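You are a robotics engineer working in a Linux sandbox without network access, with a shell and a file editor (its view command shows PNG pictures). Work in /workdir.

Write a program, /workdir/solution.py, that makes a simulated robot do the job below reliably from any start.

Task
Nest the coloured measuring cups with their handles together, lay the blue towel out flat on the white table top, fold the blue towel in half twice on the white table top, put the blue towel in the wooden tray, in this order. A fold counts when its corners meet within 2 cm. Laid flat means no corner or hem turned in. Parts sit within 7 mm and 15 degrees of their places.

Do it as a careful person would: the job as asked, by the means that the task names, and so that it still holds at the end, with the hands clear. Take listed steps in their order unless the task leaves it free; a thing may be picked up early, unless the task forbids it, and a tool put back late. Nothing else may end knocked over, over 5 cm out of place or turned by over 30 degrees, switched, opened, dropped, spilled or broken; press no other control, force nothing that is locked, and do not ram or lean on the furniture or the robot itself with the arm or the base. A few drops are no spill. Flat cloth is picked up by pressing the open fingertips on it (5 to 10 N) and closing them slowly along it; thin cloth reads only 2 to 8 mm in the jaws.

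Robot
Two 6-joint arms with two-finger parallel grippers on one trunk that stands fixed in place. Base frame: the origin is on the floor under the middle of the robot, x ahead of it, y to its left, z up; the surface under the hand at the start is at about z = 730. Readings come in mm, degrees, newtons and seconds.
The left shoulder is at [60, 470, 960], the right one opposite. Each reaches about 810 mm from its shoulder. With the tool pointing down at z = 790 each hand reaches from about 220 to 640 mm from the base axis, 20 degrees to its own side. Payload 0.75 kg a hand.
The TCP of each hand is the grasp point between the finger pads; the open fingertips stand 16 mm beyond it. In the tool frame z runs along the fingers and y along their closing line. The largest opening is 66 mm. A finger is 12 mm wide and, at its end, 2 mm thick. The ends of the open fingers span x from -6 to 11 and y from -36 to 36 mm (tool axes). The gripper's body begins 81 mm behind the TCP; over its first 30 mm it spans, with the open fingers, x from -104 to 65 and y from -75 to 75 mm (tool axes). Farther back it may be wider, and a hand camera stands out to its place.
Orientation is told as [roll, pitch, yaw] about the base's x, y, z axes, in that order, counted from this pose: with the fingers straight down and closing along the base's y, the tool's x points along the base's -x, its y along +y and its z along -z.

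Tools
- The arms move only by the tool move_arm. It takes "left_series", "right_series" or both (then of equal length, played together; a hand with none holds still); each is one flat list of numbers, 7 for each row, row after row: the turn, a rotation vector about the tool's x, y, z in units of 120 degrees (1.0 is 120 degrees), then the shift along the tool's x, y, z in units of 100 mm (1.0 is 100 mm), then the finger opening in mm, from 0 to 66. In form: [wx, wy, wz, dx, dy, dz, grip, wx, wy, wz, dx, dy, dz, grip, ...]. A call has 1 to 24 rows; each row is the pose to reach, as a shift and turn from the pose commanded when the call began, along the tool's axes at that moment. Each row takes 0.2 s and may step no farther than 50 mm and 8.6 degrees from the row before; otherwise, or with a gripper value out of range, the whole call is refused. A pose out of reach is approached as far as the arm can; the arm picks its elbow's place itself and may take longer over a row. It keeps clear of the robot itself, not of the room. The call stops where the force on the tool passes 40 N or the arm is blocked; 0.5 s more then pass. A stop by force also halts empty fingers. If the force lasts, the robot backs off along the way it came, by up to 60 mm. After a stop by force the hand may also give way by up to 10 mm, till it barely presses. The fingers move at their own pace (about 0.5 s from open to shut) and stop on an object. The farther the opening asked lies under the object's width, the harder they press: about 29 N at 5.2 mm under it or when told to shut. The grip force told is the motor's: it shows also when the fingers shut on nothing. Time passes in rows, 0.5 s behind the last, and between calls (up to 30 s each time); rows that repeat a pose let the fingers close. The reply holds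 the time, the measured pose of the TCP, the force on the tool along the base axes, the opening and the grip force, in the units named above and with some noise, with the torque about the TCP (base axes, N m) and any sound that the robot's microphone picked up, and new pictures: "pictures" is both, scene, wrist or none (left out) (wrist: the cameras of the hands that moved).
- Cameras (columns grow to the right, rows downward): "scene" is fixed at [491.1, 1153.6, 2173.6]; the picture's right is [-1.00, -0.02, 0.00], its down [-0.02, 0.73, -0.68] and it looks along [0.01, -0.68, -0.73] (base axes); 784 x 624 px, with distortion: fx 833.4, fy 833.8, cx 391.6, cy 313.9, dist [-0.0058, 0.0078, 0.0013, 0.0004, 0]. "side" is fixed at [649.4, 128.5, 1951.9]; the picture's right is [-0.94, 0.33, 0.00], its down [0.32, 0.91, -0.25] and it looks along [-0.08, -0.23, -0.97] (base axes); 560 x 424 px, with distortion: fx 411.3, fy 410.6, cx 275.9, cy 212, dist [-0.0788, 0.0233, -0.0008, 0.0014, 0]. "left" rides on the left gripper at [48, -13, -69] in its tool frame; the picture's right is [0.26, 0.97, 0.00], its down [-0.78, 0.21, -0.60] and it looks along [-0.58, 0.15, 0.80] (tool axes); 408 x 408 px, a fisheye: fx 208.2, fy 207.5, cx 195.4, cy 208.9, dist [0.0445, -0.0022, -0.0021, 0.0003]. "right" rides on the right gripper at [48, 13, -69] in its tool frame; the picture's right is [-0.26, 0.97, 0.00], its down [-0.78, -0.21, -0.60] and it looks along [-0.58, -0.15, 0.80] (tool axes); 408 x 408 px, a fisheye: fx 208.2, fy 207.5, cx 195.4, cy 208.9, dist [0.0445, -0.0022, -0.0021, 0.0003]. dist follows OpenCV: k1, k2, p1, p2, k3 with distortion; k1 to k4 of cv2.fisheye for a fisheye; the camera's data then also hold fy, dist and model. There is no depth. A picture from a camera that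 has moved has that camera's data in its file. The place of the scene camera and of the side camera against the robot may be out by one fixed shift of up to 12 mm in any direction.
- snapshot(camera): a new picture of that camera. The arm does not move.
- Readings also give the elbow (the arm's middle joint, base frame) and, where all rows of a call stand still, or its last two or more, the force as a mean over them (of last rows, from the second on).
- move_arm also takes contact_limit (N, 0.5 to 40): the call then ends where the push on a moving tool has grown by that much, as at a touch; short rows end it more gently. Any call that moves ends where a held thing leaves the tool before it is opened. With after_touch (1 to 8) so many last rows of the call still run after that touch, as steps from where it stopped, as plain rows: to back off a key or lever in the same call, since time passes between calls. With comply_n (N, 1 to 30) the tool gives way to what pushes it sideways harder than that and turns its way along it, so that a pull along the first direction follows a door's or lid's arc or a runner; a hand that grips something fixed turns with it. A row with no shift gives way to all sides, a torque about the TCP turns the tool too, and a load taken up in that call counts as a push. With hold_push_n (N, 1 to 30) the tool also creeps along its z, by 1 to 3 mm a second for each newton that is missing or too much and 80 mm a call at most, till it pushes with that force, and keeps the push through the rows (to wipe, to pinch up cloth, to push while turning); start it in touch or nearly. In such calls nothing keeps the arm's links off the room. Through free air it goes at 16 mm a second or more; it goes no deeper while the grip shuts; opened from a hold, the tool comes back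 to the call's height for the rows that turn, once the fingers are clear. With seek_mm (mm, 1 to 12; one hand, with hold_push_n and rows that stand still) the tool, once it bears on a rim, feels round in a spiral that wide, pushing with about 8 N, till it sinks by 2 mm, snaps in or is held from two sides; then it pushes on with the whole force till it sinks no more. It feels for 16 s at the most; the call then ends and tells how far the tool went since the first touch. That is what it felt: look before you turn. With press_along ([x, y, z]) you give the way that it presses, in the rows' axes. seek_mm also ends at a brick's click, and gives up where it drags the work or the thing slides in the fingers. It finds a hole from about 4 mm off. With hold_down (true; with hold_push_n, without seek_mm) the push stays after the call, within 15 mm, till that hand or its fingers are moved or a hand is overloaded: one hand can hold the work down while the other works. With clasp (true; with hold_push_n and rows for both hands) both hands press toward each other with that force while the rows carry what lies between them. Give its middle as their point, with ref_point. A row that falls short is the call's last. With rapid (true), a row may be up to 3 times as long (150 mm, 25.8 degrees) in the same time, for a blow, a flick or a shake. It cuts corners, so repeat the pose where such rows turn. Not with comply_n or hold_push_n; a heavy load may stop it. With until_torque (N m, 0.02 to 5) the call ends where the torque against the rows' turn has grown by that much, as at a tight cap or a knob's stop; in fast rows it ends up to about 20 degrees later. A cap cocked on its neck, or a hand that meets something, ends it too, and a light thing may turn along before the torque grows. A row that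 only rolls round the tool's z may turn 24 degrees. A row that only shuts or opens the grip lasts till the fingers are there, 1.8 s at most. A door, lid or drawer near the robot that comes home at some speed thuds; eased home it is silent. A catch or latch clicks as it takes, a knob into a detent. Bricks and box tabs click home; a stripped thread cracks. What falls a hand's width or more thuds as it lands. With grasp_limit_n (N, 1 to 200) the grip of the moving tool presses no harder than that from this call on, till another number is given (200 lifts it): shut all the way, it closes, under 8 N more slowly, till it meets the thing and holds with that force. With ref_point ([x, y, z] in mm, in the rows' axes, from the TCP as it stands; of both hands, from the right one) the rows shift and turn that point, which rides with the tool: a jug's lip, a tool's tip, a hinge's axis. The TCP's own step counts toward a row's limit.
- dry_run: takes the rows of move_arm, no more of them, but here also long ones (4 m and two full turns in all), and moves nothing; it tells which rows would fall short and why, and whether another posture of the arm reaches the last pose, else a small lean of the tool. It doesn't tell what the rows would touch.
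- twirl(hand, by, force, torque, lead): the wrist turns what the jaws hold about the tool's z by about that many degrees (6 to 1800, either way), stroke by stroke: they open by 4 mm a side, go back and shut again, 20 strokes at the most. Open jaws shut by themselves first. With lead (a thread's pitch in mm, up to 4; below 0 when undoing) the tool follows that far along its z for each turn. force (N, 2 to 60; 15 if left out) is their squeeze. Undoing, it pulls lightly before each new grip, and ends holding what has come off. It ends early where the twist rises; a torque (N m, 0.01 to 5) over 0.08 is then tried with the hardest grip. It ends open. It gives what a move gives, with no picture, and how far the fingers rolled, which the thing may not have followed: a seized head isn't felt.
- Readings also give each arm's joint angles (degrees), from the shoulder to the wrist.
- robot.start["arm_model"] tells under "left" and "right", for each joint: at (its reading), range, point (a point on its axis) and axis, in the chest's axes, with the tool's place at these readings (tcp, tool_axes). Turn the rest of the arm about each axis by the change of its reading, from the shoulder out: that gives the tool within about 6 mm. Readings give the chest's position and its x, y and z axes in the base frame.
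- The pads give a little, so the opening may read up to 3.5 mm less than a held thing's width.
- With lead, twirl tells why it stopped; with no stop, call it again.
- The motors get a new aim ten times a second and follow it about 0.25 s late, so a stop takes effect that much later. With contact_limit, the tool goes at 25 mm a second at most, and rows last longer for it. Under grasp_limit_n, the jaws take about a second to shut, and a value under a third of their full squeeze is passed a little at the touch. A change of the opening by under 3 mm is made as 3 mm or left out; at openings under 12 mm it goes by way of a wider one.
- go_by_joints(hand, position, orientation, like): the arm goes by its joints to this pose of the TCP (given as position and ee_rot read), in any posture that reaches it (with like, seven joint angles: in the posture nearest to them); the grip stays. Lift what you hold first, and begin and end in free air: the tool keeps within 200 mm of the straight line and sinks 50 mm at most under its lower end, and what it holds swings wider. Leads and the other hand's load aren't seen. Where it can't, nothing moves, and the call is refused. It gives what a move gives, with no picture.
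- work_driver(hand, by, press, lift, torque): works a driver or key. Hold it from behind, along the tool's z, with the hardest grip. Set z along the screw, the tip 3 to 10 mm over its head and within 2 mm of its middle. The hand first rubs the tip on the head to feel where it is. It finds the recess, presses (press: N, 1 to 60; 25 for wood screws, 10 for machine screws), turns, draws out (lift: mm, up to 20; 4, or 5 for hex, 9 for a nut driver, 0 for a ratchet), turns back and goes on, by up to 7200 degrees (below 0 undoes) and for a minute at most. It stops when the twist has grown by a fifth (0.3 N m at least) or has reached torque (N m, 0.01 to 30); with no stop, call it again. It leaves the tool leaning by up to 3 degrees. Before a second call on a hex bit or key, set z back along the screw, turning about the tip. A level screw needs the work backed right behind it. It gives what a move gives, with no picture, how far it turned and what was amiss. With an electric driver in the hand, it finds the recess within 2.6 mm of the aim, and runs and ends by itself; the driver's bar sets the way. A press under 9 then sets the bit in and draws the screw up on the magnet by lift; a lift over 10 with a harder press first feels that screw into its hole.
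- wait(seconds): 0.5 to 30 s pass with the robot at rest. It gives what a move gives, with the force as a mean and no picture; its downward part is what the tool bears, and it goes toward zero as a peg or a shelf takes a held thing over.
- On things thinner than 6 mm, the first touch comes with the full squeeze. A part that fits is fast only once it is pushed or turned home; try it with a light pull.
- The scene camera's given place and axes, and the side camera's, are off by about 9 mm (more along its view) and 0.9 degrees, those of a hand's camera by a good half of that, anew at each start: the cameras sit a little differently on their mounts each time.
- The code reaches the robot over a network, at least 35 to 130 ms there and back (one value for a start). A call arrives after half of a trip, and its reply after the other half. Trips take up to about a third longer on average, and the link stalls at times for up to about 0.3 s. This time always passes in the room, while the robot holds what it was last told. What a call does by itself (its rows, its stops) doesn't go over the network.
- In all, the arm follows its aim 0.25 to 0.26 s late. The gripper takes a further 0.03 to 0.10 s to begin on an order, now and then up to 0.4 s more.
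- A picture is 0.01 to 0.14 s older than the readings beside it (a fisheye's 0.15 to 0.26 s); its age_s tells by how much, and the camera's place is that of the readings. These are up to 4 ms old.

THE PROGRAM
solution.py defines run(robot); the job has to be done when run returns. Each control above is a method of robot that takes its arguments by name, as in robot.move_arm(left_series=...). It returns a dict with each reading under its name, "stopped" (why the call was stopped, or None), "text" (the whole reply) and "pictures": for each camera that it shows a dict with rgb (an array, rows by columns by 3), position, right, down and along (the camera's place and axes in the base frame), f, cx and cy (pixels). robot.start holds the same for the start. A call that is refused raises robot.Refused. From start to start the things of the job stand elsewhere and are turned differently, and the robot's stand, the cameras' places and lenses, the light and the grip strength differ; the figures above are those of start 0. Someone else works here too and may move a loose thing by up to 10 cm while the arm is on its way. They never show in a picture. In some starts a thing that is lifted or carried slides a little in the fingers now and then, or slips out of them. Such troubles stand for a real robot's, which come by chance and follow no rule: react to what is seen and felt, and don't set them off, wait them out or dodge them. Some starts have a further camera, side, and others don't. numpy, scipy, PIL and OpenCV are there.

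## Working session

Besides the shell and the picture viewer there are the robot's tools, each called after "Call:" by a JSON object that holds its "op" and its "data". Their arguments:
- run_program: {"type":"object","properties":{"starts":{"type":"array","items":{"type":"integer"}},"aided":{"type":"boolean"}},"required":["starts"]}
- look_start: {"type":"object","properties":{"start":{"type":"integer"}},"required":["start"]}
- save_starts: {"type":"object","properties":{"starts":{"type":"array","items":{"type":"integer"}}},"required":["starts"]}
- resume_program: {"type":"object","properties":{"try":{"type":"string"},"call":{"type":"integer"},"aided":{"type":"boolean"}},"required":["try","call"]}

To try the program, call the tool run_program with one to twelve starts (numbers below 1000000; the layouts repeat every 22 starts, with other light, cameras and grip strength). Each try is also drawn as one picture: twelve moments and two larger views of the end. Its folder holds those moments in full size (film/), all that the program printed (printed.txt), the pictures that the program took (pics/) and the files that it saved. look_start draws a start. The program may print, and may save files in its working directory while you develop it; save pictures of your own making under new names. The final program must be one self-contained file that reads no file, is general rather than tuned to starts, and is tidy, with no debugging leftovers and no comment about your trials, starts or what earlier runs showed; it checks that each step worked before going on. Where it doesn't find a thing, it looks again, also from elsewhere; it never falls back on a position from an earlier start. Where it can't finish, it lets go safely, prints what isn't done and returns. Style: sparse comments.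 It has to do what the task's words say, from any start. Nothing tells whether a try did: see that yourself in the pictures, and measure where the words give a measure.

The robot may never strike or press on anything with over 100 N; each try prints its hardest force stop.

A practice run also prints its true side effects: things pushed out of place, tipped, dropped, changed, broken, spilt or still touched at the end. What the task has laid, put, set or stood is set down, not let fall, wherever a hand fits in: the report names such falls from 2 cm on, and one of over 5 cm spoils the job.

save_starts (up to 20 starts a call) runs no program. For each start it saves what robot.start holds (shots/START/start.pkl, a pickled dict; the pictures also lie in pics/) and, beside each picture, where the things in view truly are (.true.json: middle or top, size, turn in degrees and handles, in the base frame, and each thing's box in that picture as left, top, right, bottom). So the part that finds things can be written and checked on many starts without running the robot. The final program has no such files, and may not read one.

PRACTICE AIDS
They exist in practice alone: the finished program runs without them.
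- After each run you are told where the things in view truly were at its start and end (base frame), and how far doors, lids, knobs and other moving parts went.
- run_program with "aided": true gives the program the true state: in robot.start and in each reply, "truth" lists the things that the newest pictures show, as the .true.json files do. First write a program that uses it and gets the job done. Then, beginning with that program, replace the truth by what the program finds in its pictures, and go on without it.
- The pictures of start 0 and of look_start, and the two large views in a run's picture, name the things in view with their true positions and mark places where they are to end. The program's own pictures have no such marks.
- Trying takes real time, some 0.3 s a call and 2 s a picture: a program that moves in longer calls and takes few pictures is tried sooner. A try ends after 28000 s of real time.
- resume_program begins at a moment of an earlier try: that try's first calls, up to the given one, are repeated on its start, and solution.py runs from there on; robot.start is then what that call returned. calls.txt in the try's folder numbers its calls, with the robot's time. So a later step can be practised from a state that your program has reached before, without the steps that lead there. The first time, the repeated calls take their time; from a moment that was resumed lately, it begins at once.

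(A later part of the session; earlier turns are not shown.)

```bash
cd /workdir; sed -n 286,380p src/p7_towel.py; cat dev/ybase.py; cat tmp/q/21.done; cat tmp/q/22.done
```

```text
    def corner_grips(self, chart, corners, hem):
        """Pinches at the corners whose ridges run along the hem between them, or None."""
        poses = {}
        for arm, corner in corners.items():
            bites = sorted(self.bites(chart, corner), key=lambda bite: -abs(heading(bite[1]) @ hem))
            poses[arm] = self.pinch_pose(arm, bites, 30, (0, 180))
        return None if any(T is None for T in poses.values()) else poses

    def holding(self, hem, middle, angle, slack):
        """The distance at which the hands about stretch the hem, and their poses as they carry it across the given place."""
        rig, d, n = self.rig, heading(angle), heading(angle + 90)
        yaws = {arm: side * np.clip(side * (yaw_at(arm, arm.wanted()) + wrap(angle - 90 - bearing(hem))), -170, 100)
                for arm, side in self.sides.items()}

        def pair(s, height, width, tilt=0):
            return {arm: outstretched(arm, tilted(fingertips(middle + s * d + side * width / 2 * n + UP * height, yaws[arm]), tilt, angle))
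                    for arm, side in self.sides.items()}

        return norm(tip_of(rig.left.wanted()) - tip_of(rig.right.wanted())) + np.clip(LENGTH - 7 - norm(hem), 0, slack), pair

    def drape_away(self, pair, hang):
        """Lays hanging cloth down from the table's near edge on. pair gives the hands' poses for an x and a height."""
        start = self.threshold()
        sweep(self.rig, [pair(start, 1.25 * hang)], 30)
        sweep(self.rig, [pair(start + x, height) for x, height in draping(hang, hang + 65)])

    def lay_roughly(self, hem):
        """Lays the towel away from the robot by the corners in the hands, which leaves the other two clean."""
        rig = self.rig
        width, pair = self.holding(hem, np.array([0, self.middle, TABLE]), 0, 10)
        self.laid.append(False)
        self.used = 'rough'  # DEBUG
        sweep(rig, [pair(370, 200, width - 10)], 30)
        width = tauten(rig, lambda width: pair(400, 320, width), width - 6, width + 30, 9)
        self.drape_away(lambda x, height: pair(x, height, width), HANG)
        self.withdraw(rig.arms)

    def lay_flat(self, corners):
        """Lifts the towel by its clean near hem and draws it down toward the robot. Tells whether it could try."""
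        rig, poses = self.rig, {}
        for (arm, side), corner in zip(self.sides.items(), corners):
            yaw = corner.inward - 45 * side
            point = corner.apex + 11 * heading(yaw) + (3 + PINCH / 2 + 2 * (self.misses % 4)) * heading(yaw + 90 * side)
            poses[arm] = self.pinch_pose(arm, [(point, yaw)], 0, (0, 180))
            if poses[arm] is None:
                return False
        self.used = 'F'  # DEBUG
        middle, angle = self.site()
        d, n, hang = heading(angle), heading(angle + 90), WIDTH - PINCH - 6
        self.pinch(poses)
        width, pair = self.holding(corners[1].tip - corners[0].tip, middle, angle, 50)
        self.laid.append(True)
        self.lays += 1
        sweep(rig, [pair(-30, 200, width - 10)], 30)
        width = tauten(rig, lambda width: pair(60, 320, width), width - 6, width + 5, 11)
        start = next(s for s in range(290, 0, -10) if norm((middle + s * d + width / 2 * n - rig.left.shoulder)[:2]) < 735)
        end = WIDTH / 2 - hang + 11
        sweep(rig, [pair(start, 1.2 * hang, width)], 30)
        rig.note(rig.robot.wait(seconds=0.7))
        probe(rig, 'hanging', 'scene')  # DEBUG
        sweep(rig, [pair(start - s, height, width, -30 * np.clip(1.5 - 2 * height / hang, 0, 1))
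                    for s, height in draping(hang, start - end + 6)])
        for arm in rig.arms:
            arm.trim()
        sweep(rig, [pair(end - 6, 10, width, -30), pair(end, 3, width)], 6)
        # The inner fingertips stay put while the outer ones smooth the hem down.
        rub(rig, rig.arms, PINCH + 8, 6, -(PINCH / 2 + 10) * d)
        rise(rig, rig.arms)
        return True

    def spread(self, chart):
        """Takes one step toward a flat towel. A hem that hung free in one lay is clean for the next."""
        if len(self.laid) < 9 and not self.trails and chart.area > 0.4 * LENGTH * WIDTH:
            for _, corners, clean in self.hems(chart):
                if clean and (self.laid or chart.area > 0.8 * LENGTH * WIDTH) and self.misses % 4 < 3 and self.lay_flat(corners):
                    return
                hem = corners[1].tip - corners[0].tip
                grips = self.corner_grips(chart, dict(zip(self.rig.arms, corners)), hem)
                if grips is not None:
                    self.pinch(grips)
                    return self.lay_roughly(hem)
        return self.double_over(chart)

    def close_up(self, arm, corner):
        """A pose from which the hand's camera sees the corner from near by."""
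        for yaw in np.array([0, -45, 45, -90, 90, -135, 135]) * self.sides[arm]:
            T = outstretched(arm, fingertips(corner - 45 * heading(yaw) + UP * 55, yaw))
            if clearance(T) > 0 and not self.touches(T) and reach_for(arm, T) is not None:
                return T
        return outstretched(arm, fingertips(corner + UP * 135, 0))

    def corner_views(self, box):
        rig, views = self.rig, []
        for corners in ((box[3], box[2]), (box[0], box[1])):
import os,glob,traceback
ROOT='074_start79'
def pop():
    for f in sorted(glob.glob('/workdir/tmp/q/*.todo')):
        try: os.rename(f,f[:-5]+'.done'); return open(f[:-5]+'.done').read()
        except OSError: pass
class Lab(Towel):
    def setup(s,rec):
        s.rec=rec; s.G=gauge(ROOT); R=pickle.load(open(f'/workdir/runs/{ROOT}/res.pkl','rb')); s.near=255
        s.cups[:]=[Cup(*k) for k in CUP_KINDS]
        for c,d in zip(s.cups,pickle.load(open(f'/workdir/runs/{ROOT}/state.pkl','rb'))['cups']): c.__dict__.update(d)
        s.tray=[e for e in R if e['label']=='stowed'][0]['tray']
        global find_tray,bring; f,b,l=find_tray,bring,s.rig.look; find_tray=lambda v:s.tray; bring=lambda *a:None; s.rig.look=lambda *a:[None]; g=s.rig.right.grip
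        s.look_at_tray(); find_tray,bring=f,b; del s.rig.look; s.rig.right.grip=g
        i=[k for k,e in enumerate(R) if e['label']=='fold1'][0]; p=carry(s.G,[e for e in R[:i] if e['label']=='scan'][-1]['truth']['own_corners'])
        o=np.argsort(-p[:,1]); top=sorted(o[:2],key=lambda k:p[k,0]); bot=sorted(o[2:],key=lambda k:p[k,0]); s.order=[top[1],bot[1],bot[0],top[0]]
    def corners(s):
        s.rec.snapshot(camera='scene'); return carry(s.G,truth_towel(s.rec)['own_corners'])[s.order]
    def tell(s,name,way=SECOND_WAY,*cams):
        if cams: s.rig.note(s.rec.wait(seconds=0.5))
        for c in cams: s.rec.snapshot(camera=c)
        q=s.corners(); d,n=heading(way),heading(way+90); note(s.rec,name,tips=[tip_of(a.tool()) for a in s.rig.arms],w=[a.width for a in s.rig.arms])
        say(name.ljust(8),s.rec.base+len(s.rec.log)-1,str(spread4(q)).rjust(3),np.c_[(q-q[0])@d,(q-q[0])@n,q[:,2]-730].round().astype(int).tolist(),'at',q[0,:2].round(),[a.width for a in s.rig.arms],'top',truth_towel(s.rec)['top_z']); return q
    def half(s,name):
        q=s.corners(); a=unit(at(q[2]+q[3]-q[0]-q[1],0)); n=np.cross(a,UP); note(s.rec,name,tips=[0])
        say(name.ljust(8),s.rec.base+len(s.rec.log)-1,'held',np.round([(q[3]-q[2])@v for v in(a,n)]),'trail',np.round([(q[0]-q[1])@v for v in(a,n)]),'z',(q[:,2]-730).round(),'at',q[:,:2].round().tolist()); return q
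    def probes(s):
        for e in RES:
            if e['label'] in('bite','uhang','uland','umid','upeek','uclosed') and (e['o'] or e['label']!='upeek'):
                q=carry(s.G,e['o']['own_corners'])[s.order]; d,n=heading(SECOND_WAY),heading(SECOND_WAY+90)
                say(' ',e['label'].ljust(8),e['call']+s.rec.base,np.c_[(q-q[0])@d,(q-q[0])@n,q[:,2]-730].round().astype(int).tolist(),'at',q[0,:2].round(),'held',norm(q[2:]-e['tips'][0]).round(),e.get('w',''),e['corner'][:2].round() if 'corner' in e else '')
    def squeeze(s,force,opening=0):
        R=s.rig.right; s.rig.send({R:[R.aim]*3},{R:[opening]*3},landed=True,grasp_limit_n=force)
    def take(s,box,depth=48,opening=OPEN,thick=3,push=8):
        park(s.rig,s.rig.left)
        sides=[(box[k]+box[k+1],bearing(box[k+1]-box[k])-90) for k in(0,2)]; ends,s.first=max(sides,key=lambda side:heading(side[1])@heading(-50))
        s.pin=ends/2-depth*heading(s.first); s.depth=depth
        s.lean=scoop(s.rig,s.rig.right,s.pin,s.first+180,opening,thick,push); s.tell('taken',s.first,'right')
    def drag(s,span=42,height=65,roll=20,marks=(1,10,22,30,36,41)):
        rig,arm,pin,first,lean=s.rig,s.rig.right,s.pin,s.first,s.lean; last=wrap(yaw_of(s.tray))-90; back=71-s.depth
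        a,b=pin-(span+back)*heading(first),at(s.tray[:2,3],TABLE)-6*heading(last); t=np.linspace(0,1,40)[:,None]
        curve=(1-t)**3*a+3*t*(1-t)**2*(a+70*heading(first))+3*t**2*(1-t)*(b-170*heading(last))+t**3*b
        held=lambda point,h,way,roll=roll:rolled(arm,tilted(fingertips(at(point,TABLE+h),way+90,lean),roll,way+180),way+180)
        ways=unit(np.gradient(curve,axis=0)); path=[held(pin,12,first)]+[held(p+span*w,height,bearing(w)) for p,w in zip(curve,ways)]
        landing=[held(b+(span+x)*heading(last),h,last,r) for x,h,r in((back-12,40,17),(back,16,14),(back+8,26,14),(back+18,50,7),(back+20,105,0))]
        k=0
        for m in marks:
            sweep(rig,[{arm:T} for T in path[k:m+1]],15); k=m+1; s.tell('drag%d'%m,bearing(ways[min(39,max(0,m-5))]),*(['right'] if m in(1,22) else []))
        sweep(rig,[{arm:T} for T in path[k:]+landing[:2]],15); s.tell('landed',last,'right'); rig.fingers([arm],20); rig.move(arm,*landing[2:],step=10); s.tell('free',last,'right')
    def ease(s,box,depth=95,angle=35,by=14,push=4):
        rig,arm=s.rig,s.rig.left; way=bearing(box[3]-box[0])-90-angle
        T=s.pinch_pose(arm,[(box[3]+depth*heading(way),way+90)],0,(0,180)); hover(rig,{arm:T},OPEN); alight(rig,{arm:T})
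        rub(rig,[arm],OPEN-by,push,by/2*heading(way)); s.half('eased'); rise(rig,[arm]); s.half('lifted')
    def smooth(s,arm,point,way,by,push=3,opening=30,z=12):
        rig=s.rig; T=outstretched(arm,fingertips(at(point,TABLE+z),way)); hover(rig,{arm:T},opening); alight(rig,{arm:T}); s.tell('touch',way+180); p=tip_of(arm.tool())
        for k in range(2):
            T=arm.wanted(); stroke(rig,{arm:[shifted(T,x*by/2*heading(way)) for x in(0.33,0.67,1)]},[opening]*3,push); say('   moved',(tip_of(arm.tool())-p).round()); s.tell('smoothed',way+180)
        rise(rig,[arm]); s.tell('lifted',way+180,'right')
def run(robot):
    global QUIET; QUIET=True
    code=pop(); RUN,CALL=code.split()[1],int(code.split()[2]); rec=Rec(robot); rig=resume(rec,RUN,CALL); T=Lab(rig,[]); T.setup(rec); t0=time.time()
    try: exec(code,dict(globals(),T=T,rig=rig,rec=rec,L=rig.left,R=rig.right,GL=globals()))
    except Exception as e: say(traceback.format_exc()[-500:])
    finally: rec.save(); pickle.dump(RES,open('res.pkl','wb')); say('clock',round(t0)%10000,round(time.time())%10000)
# 075_start79 588
box=np.array([[339,2,730],[379,-280,730],[588,-248,730],[546,38,730.]]); T.take_side=lambda b:bearing(b[3]-b[0])-90
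try: T.fold_again(box)
finally: T.probes()
ch=T.scan(); T.tell('quarter'); box=ch.rectangle(); say(box[:,:2].round().tolist())
T.take(box); T.squeeze(200); T.tell('hard',T.first,'right'); T.drag()
# 075_start79 566
box=np.array([[339,2,730],[379,-280,730],[588,-248,730],[546,38,730.]]); T.ease(box)
try: T.fold_again(box)
finally: T.probes()
ch=T.scan(); T.tell('quarter'); box=ch.rectangle(); say(box[:,:2].round().tolist())
T.take(box); T.drag(roll=0,marks=(1,30,41))
q=T.corners(); last=wrap(yaw_of(T.tray))-90; T.smooth(R,q[3]+30*heading(last)-45*heading(last+90),last+180,20)
```

```bash
cd /workdir; cat src/p5_cloth.py; cat tmp/dry2.py
```

```text
# ---------------------------------------------------------------- seeing the towel and the tray

LENGTH, WIDTH = 430.0, 292.0
CHECKS = 36.0
TRAY = 288.0, 228.0, 30.0
TRAY_FLOOR = 6.0
MAP = np.stack(np.meshgrid(np.arange(130, 800, CELL), np.arange(-740, 360, CELL), [TABLE]), -1)[:, :, 0]


def disc(radius):
    return cv2.getStructuringElement(cv2.MORPH_ELLIPSE, (2 * round(radius / CELL) + 1,) * 2)


def on_map(image, points):
    return sample(image, (np.asarray(points)[..., :2] - MAP[0, 0, :2]) / CELL)


def blueness(view):
    r, g, b = cv2.split(view.image)
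    return np.minimum(b - r, 3.5 * np.minimum(g - r, b - g)) / (b + r + 0.1)


def woodness(view):
    return np.float32((view.hue > 14) & (view.hue < 48)) * (5 * view.saturation - 1).clip(0, 1)


def mosaic(views, measure, level):
    """Lays a measure of the pictures out on MAP, favouring near views. Also tells which cells were seen."""
    points = MAP + UP * (level - TABLE)
    total = weight = 0
    for view in views:
        uv = view.project(points)
        share = sample(unblocked(view), uv) * np.float32(300 / norm(points - view.pose[:3, 3])) ** 8
        total, weight = total + share * sample(measure(view), uv), weight + share
    return total / (weight + 1e-9), weight > 1e-4


def largest_patch(mask):
    count, labels, stats, _ = cv2.connectedComponentsWithStats(np.uint8(mask))
    if count < 2:
        return np.zeros(mask.shape, np.uint8)
    return np.uint8(binary_fill_holes(labels == 1 + stats[1:, cv2.CC_STAT_AREA].argmax()))


def outline_of(mask):
    """The mask's edge as points CELL apart, anticlockwise from above."""
    contour = max(cv2.findContours(mask, cv2.RETR_EXTERNAL, cv2.CHAIN_APPROX_NONE)[0], key=len)[::-1, 0]
    points = MAP[contour[:, 1], contour[:, 0]]
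    points = (points + np.roll(points, 1, 0) + np.roll(points, -1, 0)) / 3
    run = np.r_[0, norm(np.diff(points, axis=0)).cumsum()]
    return np.stack([np.interp(np.arange(0, run[-1], CELL), run, p) for p in points.T], 1)


def line_through(points):
    """A point and a direction, running from the first of the points to the last."""
    dx, dy, x, y = cv2.fitLine(np.float32(points[:, :2]), cv2.DIST_HUBER, 2, 0.01, 0.01)[:, 0]
    along = np.array([dx, dy, 0.0])
    return np.array([x, y, TABLE]), along * (1 if along @ (points[-1] - points[0]) > 0 else -1)


def crossing(first, second):
    (p, u), (q, v) = first, second
    return p + u * np.cross(q - p, v)[2] / (np.cross(u, v)[2] + 1e-9)


class Corner:
    """A place where the outline turns; blunt is how much of its apex is missing."""

    def __init__(self, points):
        middle = len(points) // 2
        for start, end, missing in ((13, 36, 15), (6, 28, 8)):
            before = line_through(points[middle - end:middle - start + 1])
            after = line_through(points[middle + start:middle + end + 1])
            self.angle = 180 - (bearing(after[1]) - bearing(before[1]) + 90) % 360 + 90
            self.inward = bearing(after[1]) + self.angle / 2
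            self.apex = crossing(before, after) if self.angle > 20 else points[middle]
            self.blunt = norm(points - self.apex).min()
            self.tip = self.apex + heading(self.inward) * max(0, self.blunt - 5)
            self.square = abs(self.angle - 90) < 14 and self.blunt < missing
            if self.square:
                break


class Chart:
    """The towel as seen from above."""

    def __init__(self, views, level=TABLE + 1):
        self.views = views
        self.shade, seen = mosaic(views, blueness, level)
        strongest = cv2.dilate(self.shade, disc(7))
        blue = (self.shade > 0.07) & (self.shade > 0.4 * strongest) & (cv2.dilate(strongest, disc(20)) > 0.22)
        self.mask = largest_patch(cv2.morphologyEx(np.uint8(blue), cv2.MORPH_CLOSE, disc(24)))
        self.area = self.mask.sum() * CELL**2
        self.found = self.area > 2500
        self.corners, self.whole = [], False
        if not self.found:
            return
        self.middle = MAP[self.mask > 0].mean(0)
        self.outline = points = outline_of(self.mask)
        unseen = on_map(cv2.dilate(np.uint8(~seen), disc(12)), points[None])[0] > 0
        self.whole = not unseen.any()
        back, on = unit(points - np.roll(points, 20, 0)), unit(np.roll(points, -20, 0) - points)
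        turning = np.degrees(np.arctan2(np.cross(back, on)[:, 2], (back * on).sum(1)))
        for k in np.flatnonzero((turning > 42) & (turning == maximum_filter1d(turning, 41, mode="wrap"))):
            near = np.arange(k - 36, k + 37) % len(points)
            if not unseen[near[23:-23]].any():
                self.corners.append(Corner(points[near]))

    def hem(self, start, end):
        """From 0 to 1, how well the checks to the left of this line run along it."""
        along = unit(end - start)
        s, t = np.meshgrid(np.arange(30, norm(end - start) - 30, CELL), np.arange(8, 62, CELL))
        points = start + s[..., None] * along + t[..., None] * np.cross(UP, along)
        strip, cloth = on_map(self.shade, points), on_map(self.mask, points)
        size = 27, 27
        level = cv2.blur(strip, size)
        stripes = sum(cv2.blur((cv2.blur(strip, way) - level) ** 2, size) for way in ((27, 1), (1, 27)))
        return float((cloth * stripes / (cv2.blur((strip - level) ** 2, size) + 1e-4)).mean())

    def weave(self, point):
        """The bearing of the checks around this point, give or take right angles."""
        slope = cv2.Sobel(self.shade, -1, 1, 0) + 1j * cv2.Sobel(self.shade, -1, 0, 1)
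        weights = np.exp(-(norm(MAP - point) / 28) ** 2) * self.mask
        return math.degrees(np.angle((weights * slope**4 / (np.abs(slope) ** 2 + 1e-6)).sum())) / 4

    def bites(self, corner, opening):
        """The two pinches nearest to the corner that have both fingertips on the cloth and a ridge along the weave."""
        points = MAP[norm(MAP - corner.tip) < 90]
        cloth, found = cv2.erode(self.mask, disc(3)), []
        first = corner.inward + (self.weave(corner.tip + 32 * heading(corner.inward)) - corner.inward) % 90
        for yaw in (first, first - 90):
            pads = np.array([s * heading(yaw) + t * opening / 2 * heading(yaw + 90) for s in (-8, 8) for t in (-1, 1)])
            costs = norm(points - corner.tip) + 100 * (1 - on_map(cloth, points[:, None] + pads)).sum(1)
            found.append((costs.min(), points[costs.argmin()], yaw))
        return [(point, yaw) for _, point, yaw in sorted(found, key=lambda option: option[0])]

    def edge(self, point, inward, stretch):
        """How far inward from point the cloth begins, over a stretch counted to the left; 0 if that is not seen."""
        s, t = np.meshgrid(np.arange(-40, 41), np.arange(*stretch, CELL))
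        first = on_map(self.mask, point + s[..., None] * heading(inward) + t[..., None] * heading(inward + 90)).argmax(1)
        return np.percentile(s[0, first[first > 0]], 30) if (first > 0).mean() > 0.6 else 0.0

    def bulge(self, start, end):
        """How far the outline keeps away from this line."""
        return norm(np.linspace(start, end, 30)[:, None] - self.outline).min(1).max()

    def rectangle(self):
        """The corners of four lines fitted to the outline, anticlockwise, with the nearer long side first."""
        points = self.outline
        box = np.array([at(p, TABLE) for p in cv2.boxPoints(cv2.minAreaRect(np.float32(points[:, :2])))])
        box = box if np.cross(box[1] - box[0], box[2] - box[1])[2] > 0 else box[::-1]
        for _ in range(2):
            ways = unit(np.roll(box, -1, 0) - box)
            nearest = np.cross(ways, points[:, None] - box)[..., 2].argmin(1)
            sides = [points[nearest == k] for k in range(4)]
            if min(map(len, sides)) >= 10:
                lines = [line_through(side[(side @ way).argsort()]) for side, way in zip(sides, ways)]
                box = np.array([crossing(lines[k - 1], lines[k]) for k in range(4)])
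        sides = np.roll(box, -1, 0) - box
        return np.roll(box, -(norm(sides) + np.roll(norm(sides), 2) - 0.1 * sides[:, 1]).argmax(), 0)

    def misfit(self, deep, wide):
        """How far the outline is from a rectangle of this size, on the whole."""
        if not self.whole:
            return math.inf
        box = self.rectangle()
        sides = np.roll(box, -1, 0) - box
        dents = np.cross(unit(sides), self.outline[:, None] - box)[..., 2].min(1)
        slant = (norm(box[0] - box[2]) - norm(box[1] - box[3])) / 2
        print('   misfit', norm(sides), round(dents.max()), round(dents.min()), round(slant))  # DEBUG
        return np.abs(np.r_[1.3 * dents, norm(sides) - [wide, deep] * 2, slant]).max()

    def flaws(self, deep, wide):
        """The like, judged corner by corner, and how much of the bluntest corner is missing."""
        if not self.whole:
            return math.inf, math.inf
        box, points, apexes, blunts, skews = self.rectangle(), self.outline, [], [], []
        for k in range(4):
            outward = unit(unit(box[k] - box[k - 1]) + unit(box[k] - box[k - 3]))
            near = points[((points @ outward).argmax() + np.arange(-36, 37)) % len(points)]
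            before, after = line_through(near[:24]), line_through(near[49:])
            apexes.append(crossing(before, after))
            blunts.append(((apexes[-1] - near) @ outward).min())
            skews.append(abs(wrap(bearing(after[1]) - bearing(before[1]) - 90)))
        sides = np.roll(apexes, -1, 0) - apexes
        dent = np.cross(unit(sides), points[:, None] - apexes)[..., 2].min(1).max()
        print('   flaws', norm(sides), round(dent), np.round(skews), np.round(blunts))  # DEBUG
        return max(dent, *skews, *np.abs(norm(sides) - [wide, deep] * 2) - 2), max(blunts)


def dark_stripe(shade, point, way, along):
    """How far along way the middle of the nearest dark stripe lies from point."""
    s, t = np.meshgrid(np.arange(-CHECKS, CHECKS + 1, CELL), np.arange(8, 62, CELL))
    profile, weights = on_map(shade, point + s[..., None] * way + t[..., None] * along).mean(0), np.hanning(s.shape[1])
    wave = (profile - np.average(profile, weights=weights)) * weights * np.exp(2j * np.pi * s[0] / CHECKS)
    return np.angle(wave.sum()) * CHECKS / (2 * np.pi)


def hanging_length(view, top):
    """How far the towel reaches down from top, seen from the left."""
    aside, down = np.meshgrid(np.arange(-130, 131, CELL), np.arange(0, top[2] - TABLE, CELL))
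    uv = view.project(top + aside[..., None] * heading(0) - down[..., None] * UP)
    blue = cv2.morphologyEx(np.uint8(sample(blueness(view), uv) > 0.08), cv2.MORPH_CLOSE, disc(20))
    return down[largest_patch(blue) > 0].max(initial=0)


def find_tray(views):
    """The tray's pose, with x along it, or None."""
    wood, seen = mosaic(views, woodness, TABLE + TRAY[2])
    layers = np.float32(np.dstack([wood * seen, seen]))
    x, y = np.meshgrid(*[np.arange(-180, 181, CELL)] * 2)

    def mean(weights):
        sums = cv2.filter2D(layers, -1, np.float32(weights / weights.sum()), borderType=cv2.BORDER_CONSTANT)
        return (sums[..., 0] + 0.07) / (sums[..., 1] + 0.14)

    near = np.min([norm((MAP - view.pose[:3, 3])[..., :2]) for view in views], 0) < 330
    best = 0.42, None
    for yaw in range(-90, 90, 3):
        along, across = heading(yaw), heading(yaw + 90)
        outside = np.maximum(np.abs(x * along[0] + y * along[1]) - TRAY[0] / 2, np.abs(x * across[0] + y * across[1]) - TRAY[1] / 2)
        scores = mean((outside < 0) * np.where(outside < -20, 0.1, 1)) - mean((outside >= 0) & (outside < 16))
        cell = np.unravel_index((scores * near).argmax(), scores.shape)
        if scores[cell] > best[0]:
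            best = scores[cell], standing(*MAP[cell][:2], yaw, TABLE + TRAY_FLOOR)
    print('   tray', round(float(best[0]), 2), None if best[1] is None else (best[1][:2, 3], round(yaw_of(best[1]))))  # DEBUG
    return best[1]


def near_edge(views):
    """The x from which on the table is there."""
    top, _ = mosaic(views, lambda view: np.float32((view.saturation < 0.2) | (blueness(view) > 0.07)), TABLE)
    rows = np.abs(MAP[:, 0, 1] + 100) < 200
    gaps = MAP[0, (top[rows].mean(0) < 0.7) & (MAP[0, :, 0] < 330), 0]
    return gaps.max(initial=MAP[0, 0, 0])
exec(open('/workdir/tmp/vw.py').read())
log=load('025_start0'); base=[r for n,k,r in log if 'left_width' in r][-1]
from scipy.spatial import ConvexHull
from scipy.optimize import nnls
PARTS=[np.vstack([finger_points(50,-1),finger_points(50,1)])[[0,1,2,3,44,45,46,47,48,49,50,51,92,93,94,95]],np.array([[x,y,z] for x in (35,68) for y in (-32,32) for z in (-58,-100)],float),
  np.array([[x,side*y,z] for x,y in ((-104,10),(-60,45),(0,75),(35,55),(65,10)) for side in (-1,1) for z in (-81,-111)],float),np.array([45*heading(a)+UP*z for a in range(0,360,45) for z in (-111,-230)])]
def hulld(A,B):
    M=np.vstack([np.c_[A.T,-B.T],1e3*np.r_[np.ones(len(A)),np.zeros(len(B))],1e3*np.r_[np.zeros(len(A)),np.ones(len(B))]]); M[:3]-=np.outer(A.mean(0),np.r_[np.ones(len(A)),-np.ones(len(B))])
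    return nnls(M,np.r_[0,0,0,1e3,1e3])[1]
def apart(A,B):
    if min(norm(carry(A,(0,0,z))-carry(B,(0,0,z))) for z in (0,-100,-200))>330: return 120
    return min(hulld(carry(A,a),carry(B,b)) for a in PARTS for b in PARTS)
def cupgap(T,cups):
    P=carry(T,HAND); return round(min(np.maximum(norm((P-p)[:,:2])-r,P[:,2]-c.foot-c.height).min() for c in cups for p,r in zip(*c.footprint())))
ARMS=load('075_start79')[-1][2]['arms']
class FR(Rig):
    def __init__(s):
        s.arms=[mkarm(a) for a in copy.deepcopy(ARMS)]; s.left,s.right=s.arms; s.left.offset=np.zeros(3); s.right.offset=np.zeros(3); s.stopped=None; s.robot=s; s.t=0; s.close={}; s.gap={}
    def wait(s,seconds): s.t+=seconds
    def note(s,r): pass
    def look(s,*a): s.t+=1; return [None]*len(a)
    def send(s,aims,grips=None,landed=False,**k):
        for arm,qs in aims.items():
            Q=np.array([arm.aim]+list(qs)); st=np.abs(np.diff(Q,axis=0)).max()
            for q in qs:
                T=arm.tool(q); w=T[:3,3]-200*T[:3,2]
                if clearance(T)<0 or (w[0]<165 and w[2]<1050 and abs(w[1])<380) or q[4]<12 or st>14 or arm.room(q)<1 or (s.tw.heights is not None and s.tw.touches(T) and s.label!='stow') or (arm is s.right and w[1]<s.tw.tray[1,3]-150): print('     !',s.label,arm.name,'tip',tip_of(T).round(),'wrist',w.round(),'q',q.round(),'step',round(st),'touch',s.tw.touches(T)); break
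            s.gap[s.label]=min(s.gap.get(s.label,99),*[cupgap(arm.tool(q),s.tw.cups) for q in qs])
            arm.aim=qs[-1]; arm.q=arm.goal.copy()
            if grips and arm in grips: arm.grip=grips[arm][-1]
            arm.width=max(arm.grip,3); arm.squeeze=8
        s.t+=0.7+0.2*len(qs)
        d=min(apart(*[a.tool(aims[a][k] if a in aims else a.q) for a in s.arms]) for k in range(len(qs))); s.close[s.label]=min(s.close.get(s.label,999),round(d))
class C:
    def __init__(s,p,inw,sq=True): s.tip=s.apex=at(p,TABLE); s.inward=inw; s.square=sq; s.blunt=2; s.angle=90

class FC:
    mask=np.ones(MAP.shape[:2],np.uint8); corners=[]; views=[]; shade=None
    def bites(s,c,o): return [(c.tip+11*heading(c.inward+45*k)+30*heading(c.inward-45*k),c.inward+45*k) for k in (1,-1)]
    def hem(s,a,b): return 0.9
    def edge(s,*a): return 0
    def rectangle(s): return s.box
note=probe=lambda *a,**k:None
QUIET=False; _p=say
def print(*a,**k): (a and str(a[0]).startswith('     !')) and _p(*a)
mosaic=lambda *a:(None,None); dark_stripe=lambda *a:6.5
def rect(m,ang,across,along):
    d,n=heading(ang),heading(ang+90); return np.array([m-across/2*d+along/2*n,m-across/2*d-along/2*n,m+across/2*d-along/2*n,m+across/2*d+along/2*n])
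ALL='all' in sys.argv; ONLY=[a for a in sys.argv[1:] if a!='all']
cases=[(255,(420,240),(555,-499,-3)),(205,(410,280),(493,-441,8)),(255,(410,180),(458,-545,1)),(255,(520,180),(458,-545,1)),(155,(450,230),(431,-489,11)),(205,(410,280),(369,-520,5)),(205,(410,280),(484,-560,-6))]
for near,nest,tray in cases:
    rig=FR(); cups=[Cup(*k) for k in CUP_KINDS]
    for i,c in enumerate(cups): c.foot=TABLE+4*i; c.pose=standing(*nest,30,c.foot)
    tw_=Towel(rig,cups); rig.tw=tw_; tw_.near=near; tw_.tray=standing(*tray,736); find_tray=lambda v:standing(*tray,736); rig.label='tray'
    tw_.look_at_tray(); S=tw_.site(); _p('==',near,nest,tray,'mid',tw_.middle,'site',S); out=[]
    ch=FC(); Chart=lambda v,*a:ch
    def do(label,f):
        if ONLY and label not in ONLY: return
        rig.label='scan'; tw_.scan(); rig.label=label; t=rig.t
        try: r=f(); out.append(f"{label}:{round(rig.t-t)}"+('' if r in (None,True) else 'NO'))
        except Trouble as e: _p('  ',label,'TROUBLE',e)
    y=tw_.middle
    for L in (290,490)[:2*ALL]:
        hanging_length=lambda *a:L
        ch.corners=[C((350,20),-90),C((310,y-100),10)]; do(f'double{L}',lambda:tw_.double_over(ch))
    def rough(a,b):
        g=tw_.corner_grips(ch,dict(zip(rig.arms,(a,b))),b.tip-a.tip)
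        if g is None: return False
        tw_.pinch(g); tw_.lay_roughly(b.tip-a.tip)
    do('rough1',lambda:rough(C((520,y+245),-118,False),C((285,y-106),11)))
    do('rough2',lambda:rough(C((285,y+86),-11),C((520,y-255),118,False)))
    m,ang=S; b=rect(m,ang,285,423)
    do('near',lambda:tw_.lay_flat((C(b[0],ang-45),C(b[1],ang+45))))
    do('far',lambda:rough(C(b[3],ang-135),C(b[2],ang+135)))
    do('views',lambda:bool(tw_.corner_views(b)))
    do('pat',lambda:tw_.pat(b))
    ch.box=b; do('fold1',lambda:tw_.fold_once(ch))
    pl=at((352,min(-135,tw_.lane[1]-260)),TABLE); do('fold2',lambda:tw_.fold_again(rect(pl+107*heading(FIRST_WAY),FIRST_WAY,212,290)))
    c=np.array([322,min(40,tw_.lane[1]-90),TABLE]); do('stow',lambda:tw_.stow(rect(c+69*heading(SECOND_WAY)-106*heading(SECOND_WAY+90),SECOND_WAY,138,212)))
    _p('  ',*out); _p('   apart',{k:v for k,v in rig.close.items() if v<100},'cups',{k:v for k,v in rig.gap.items() if v<40})
```

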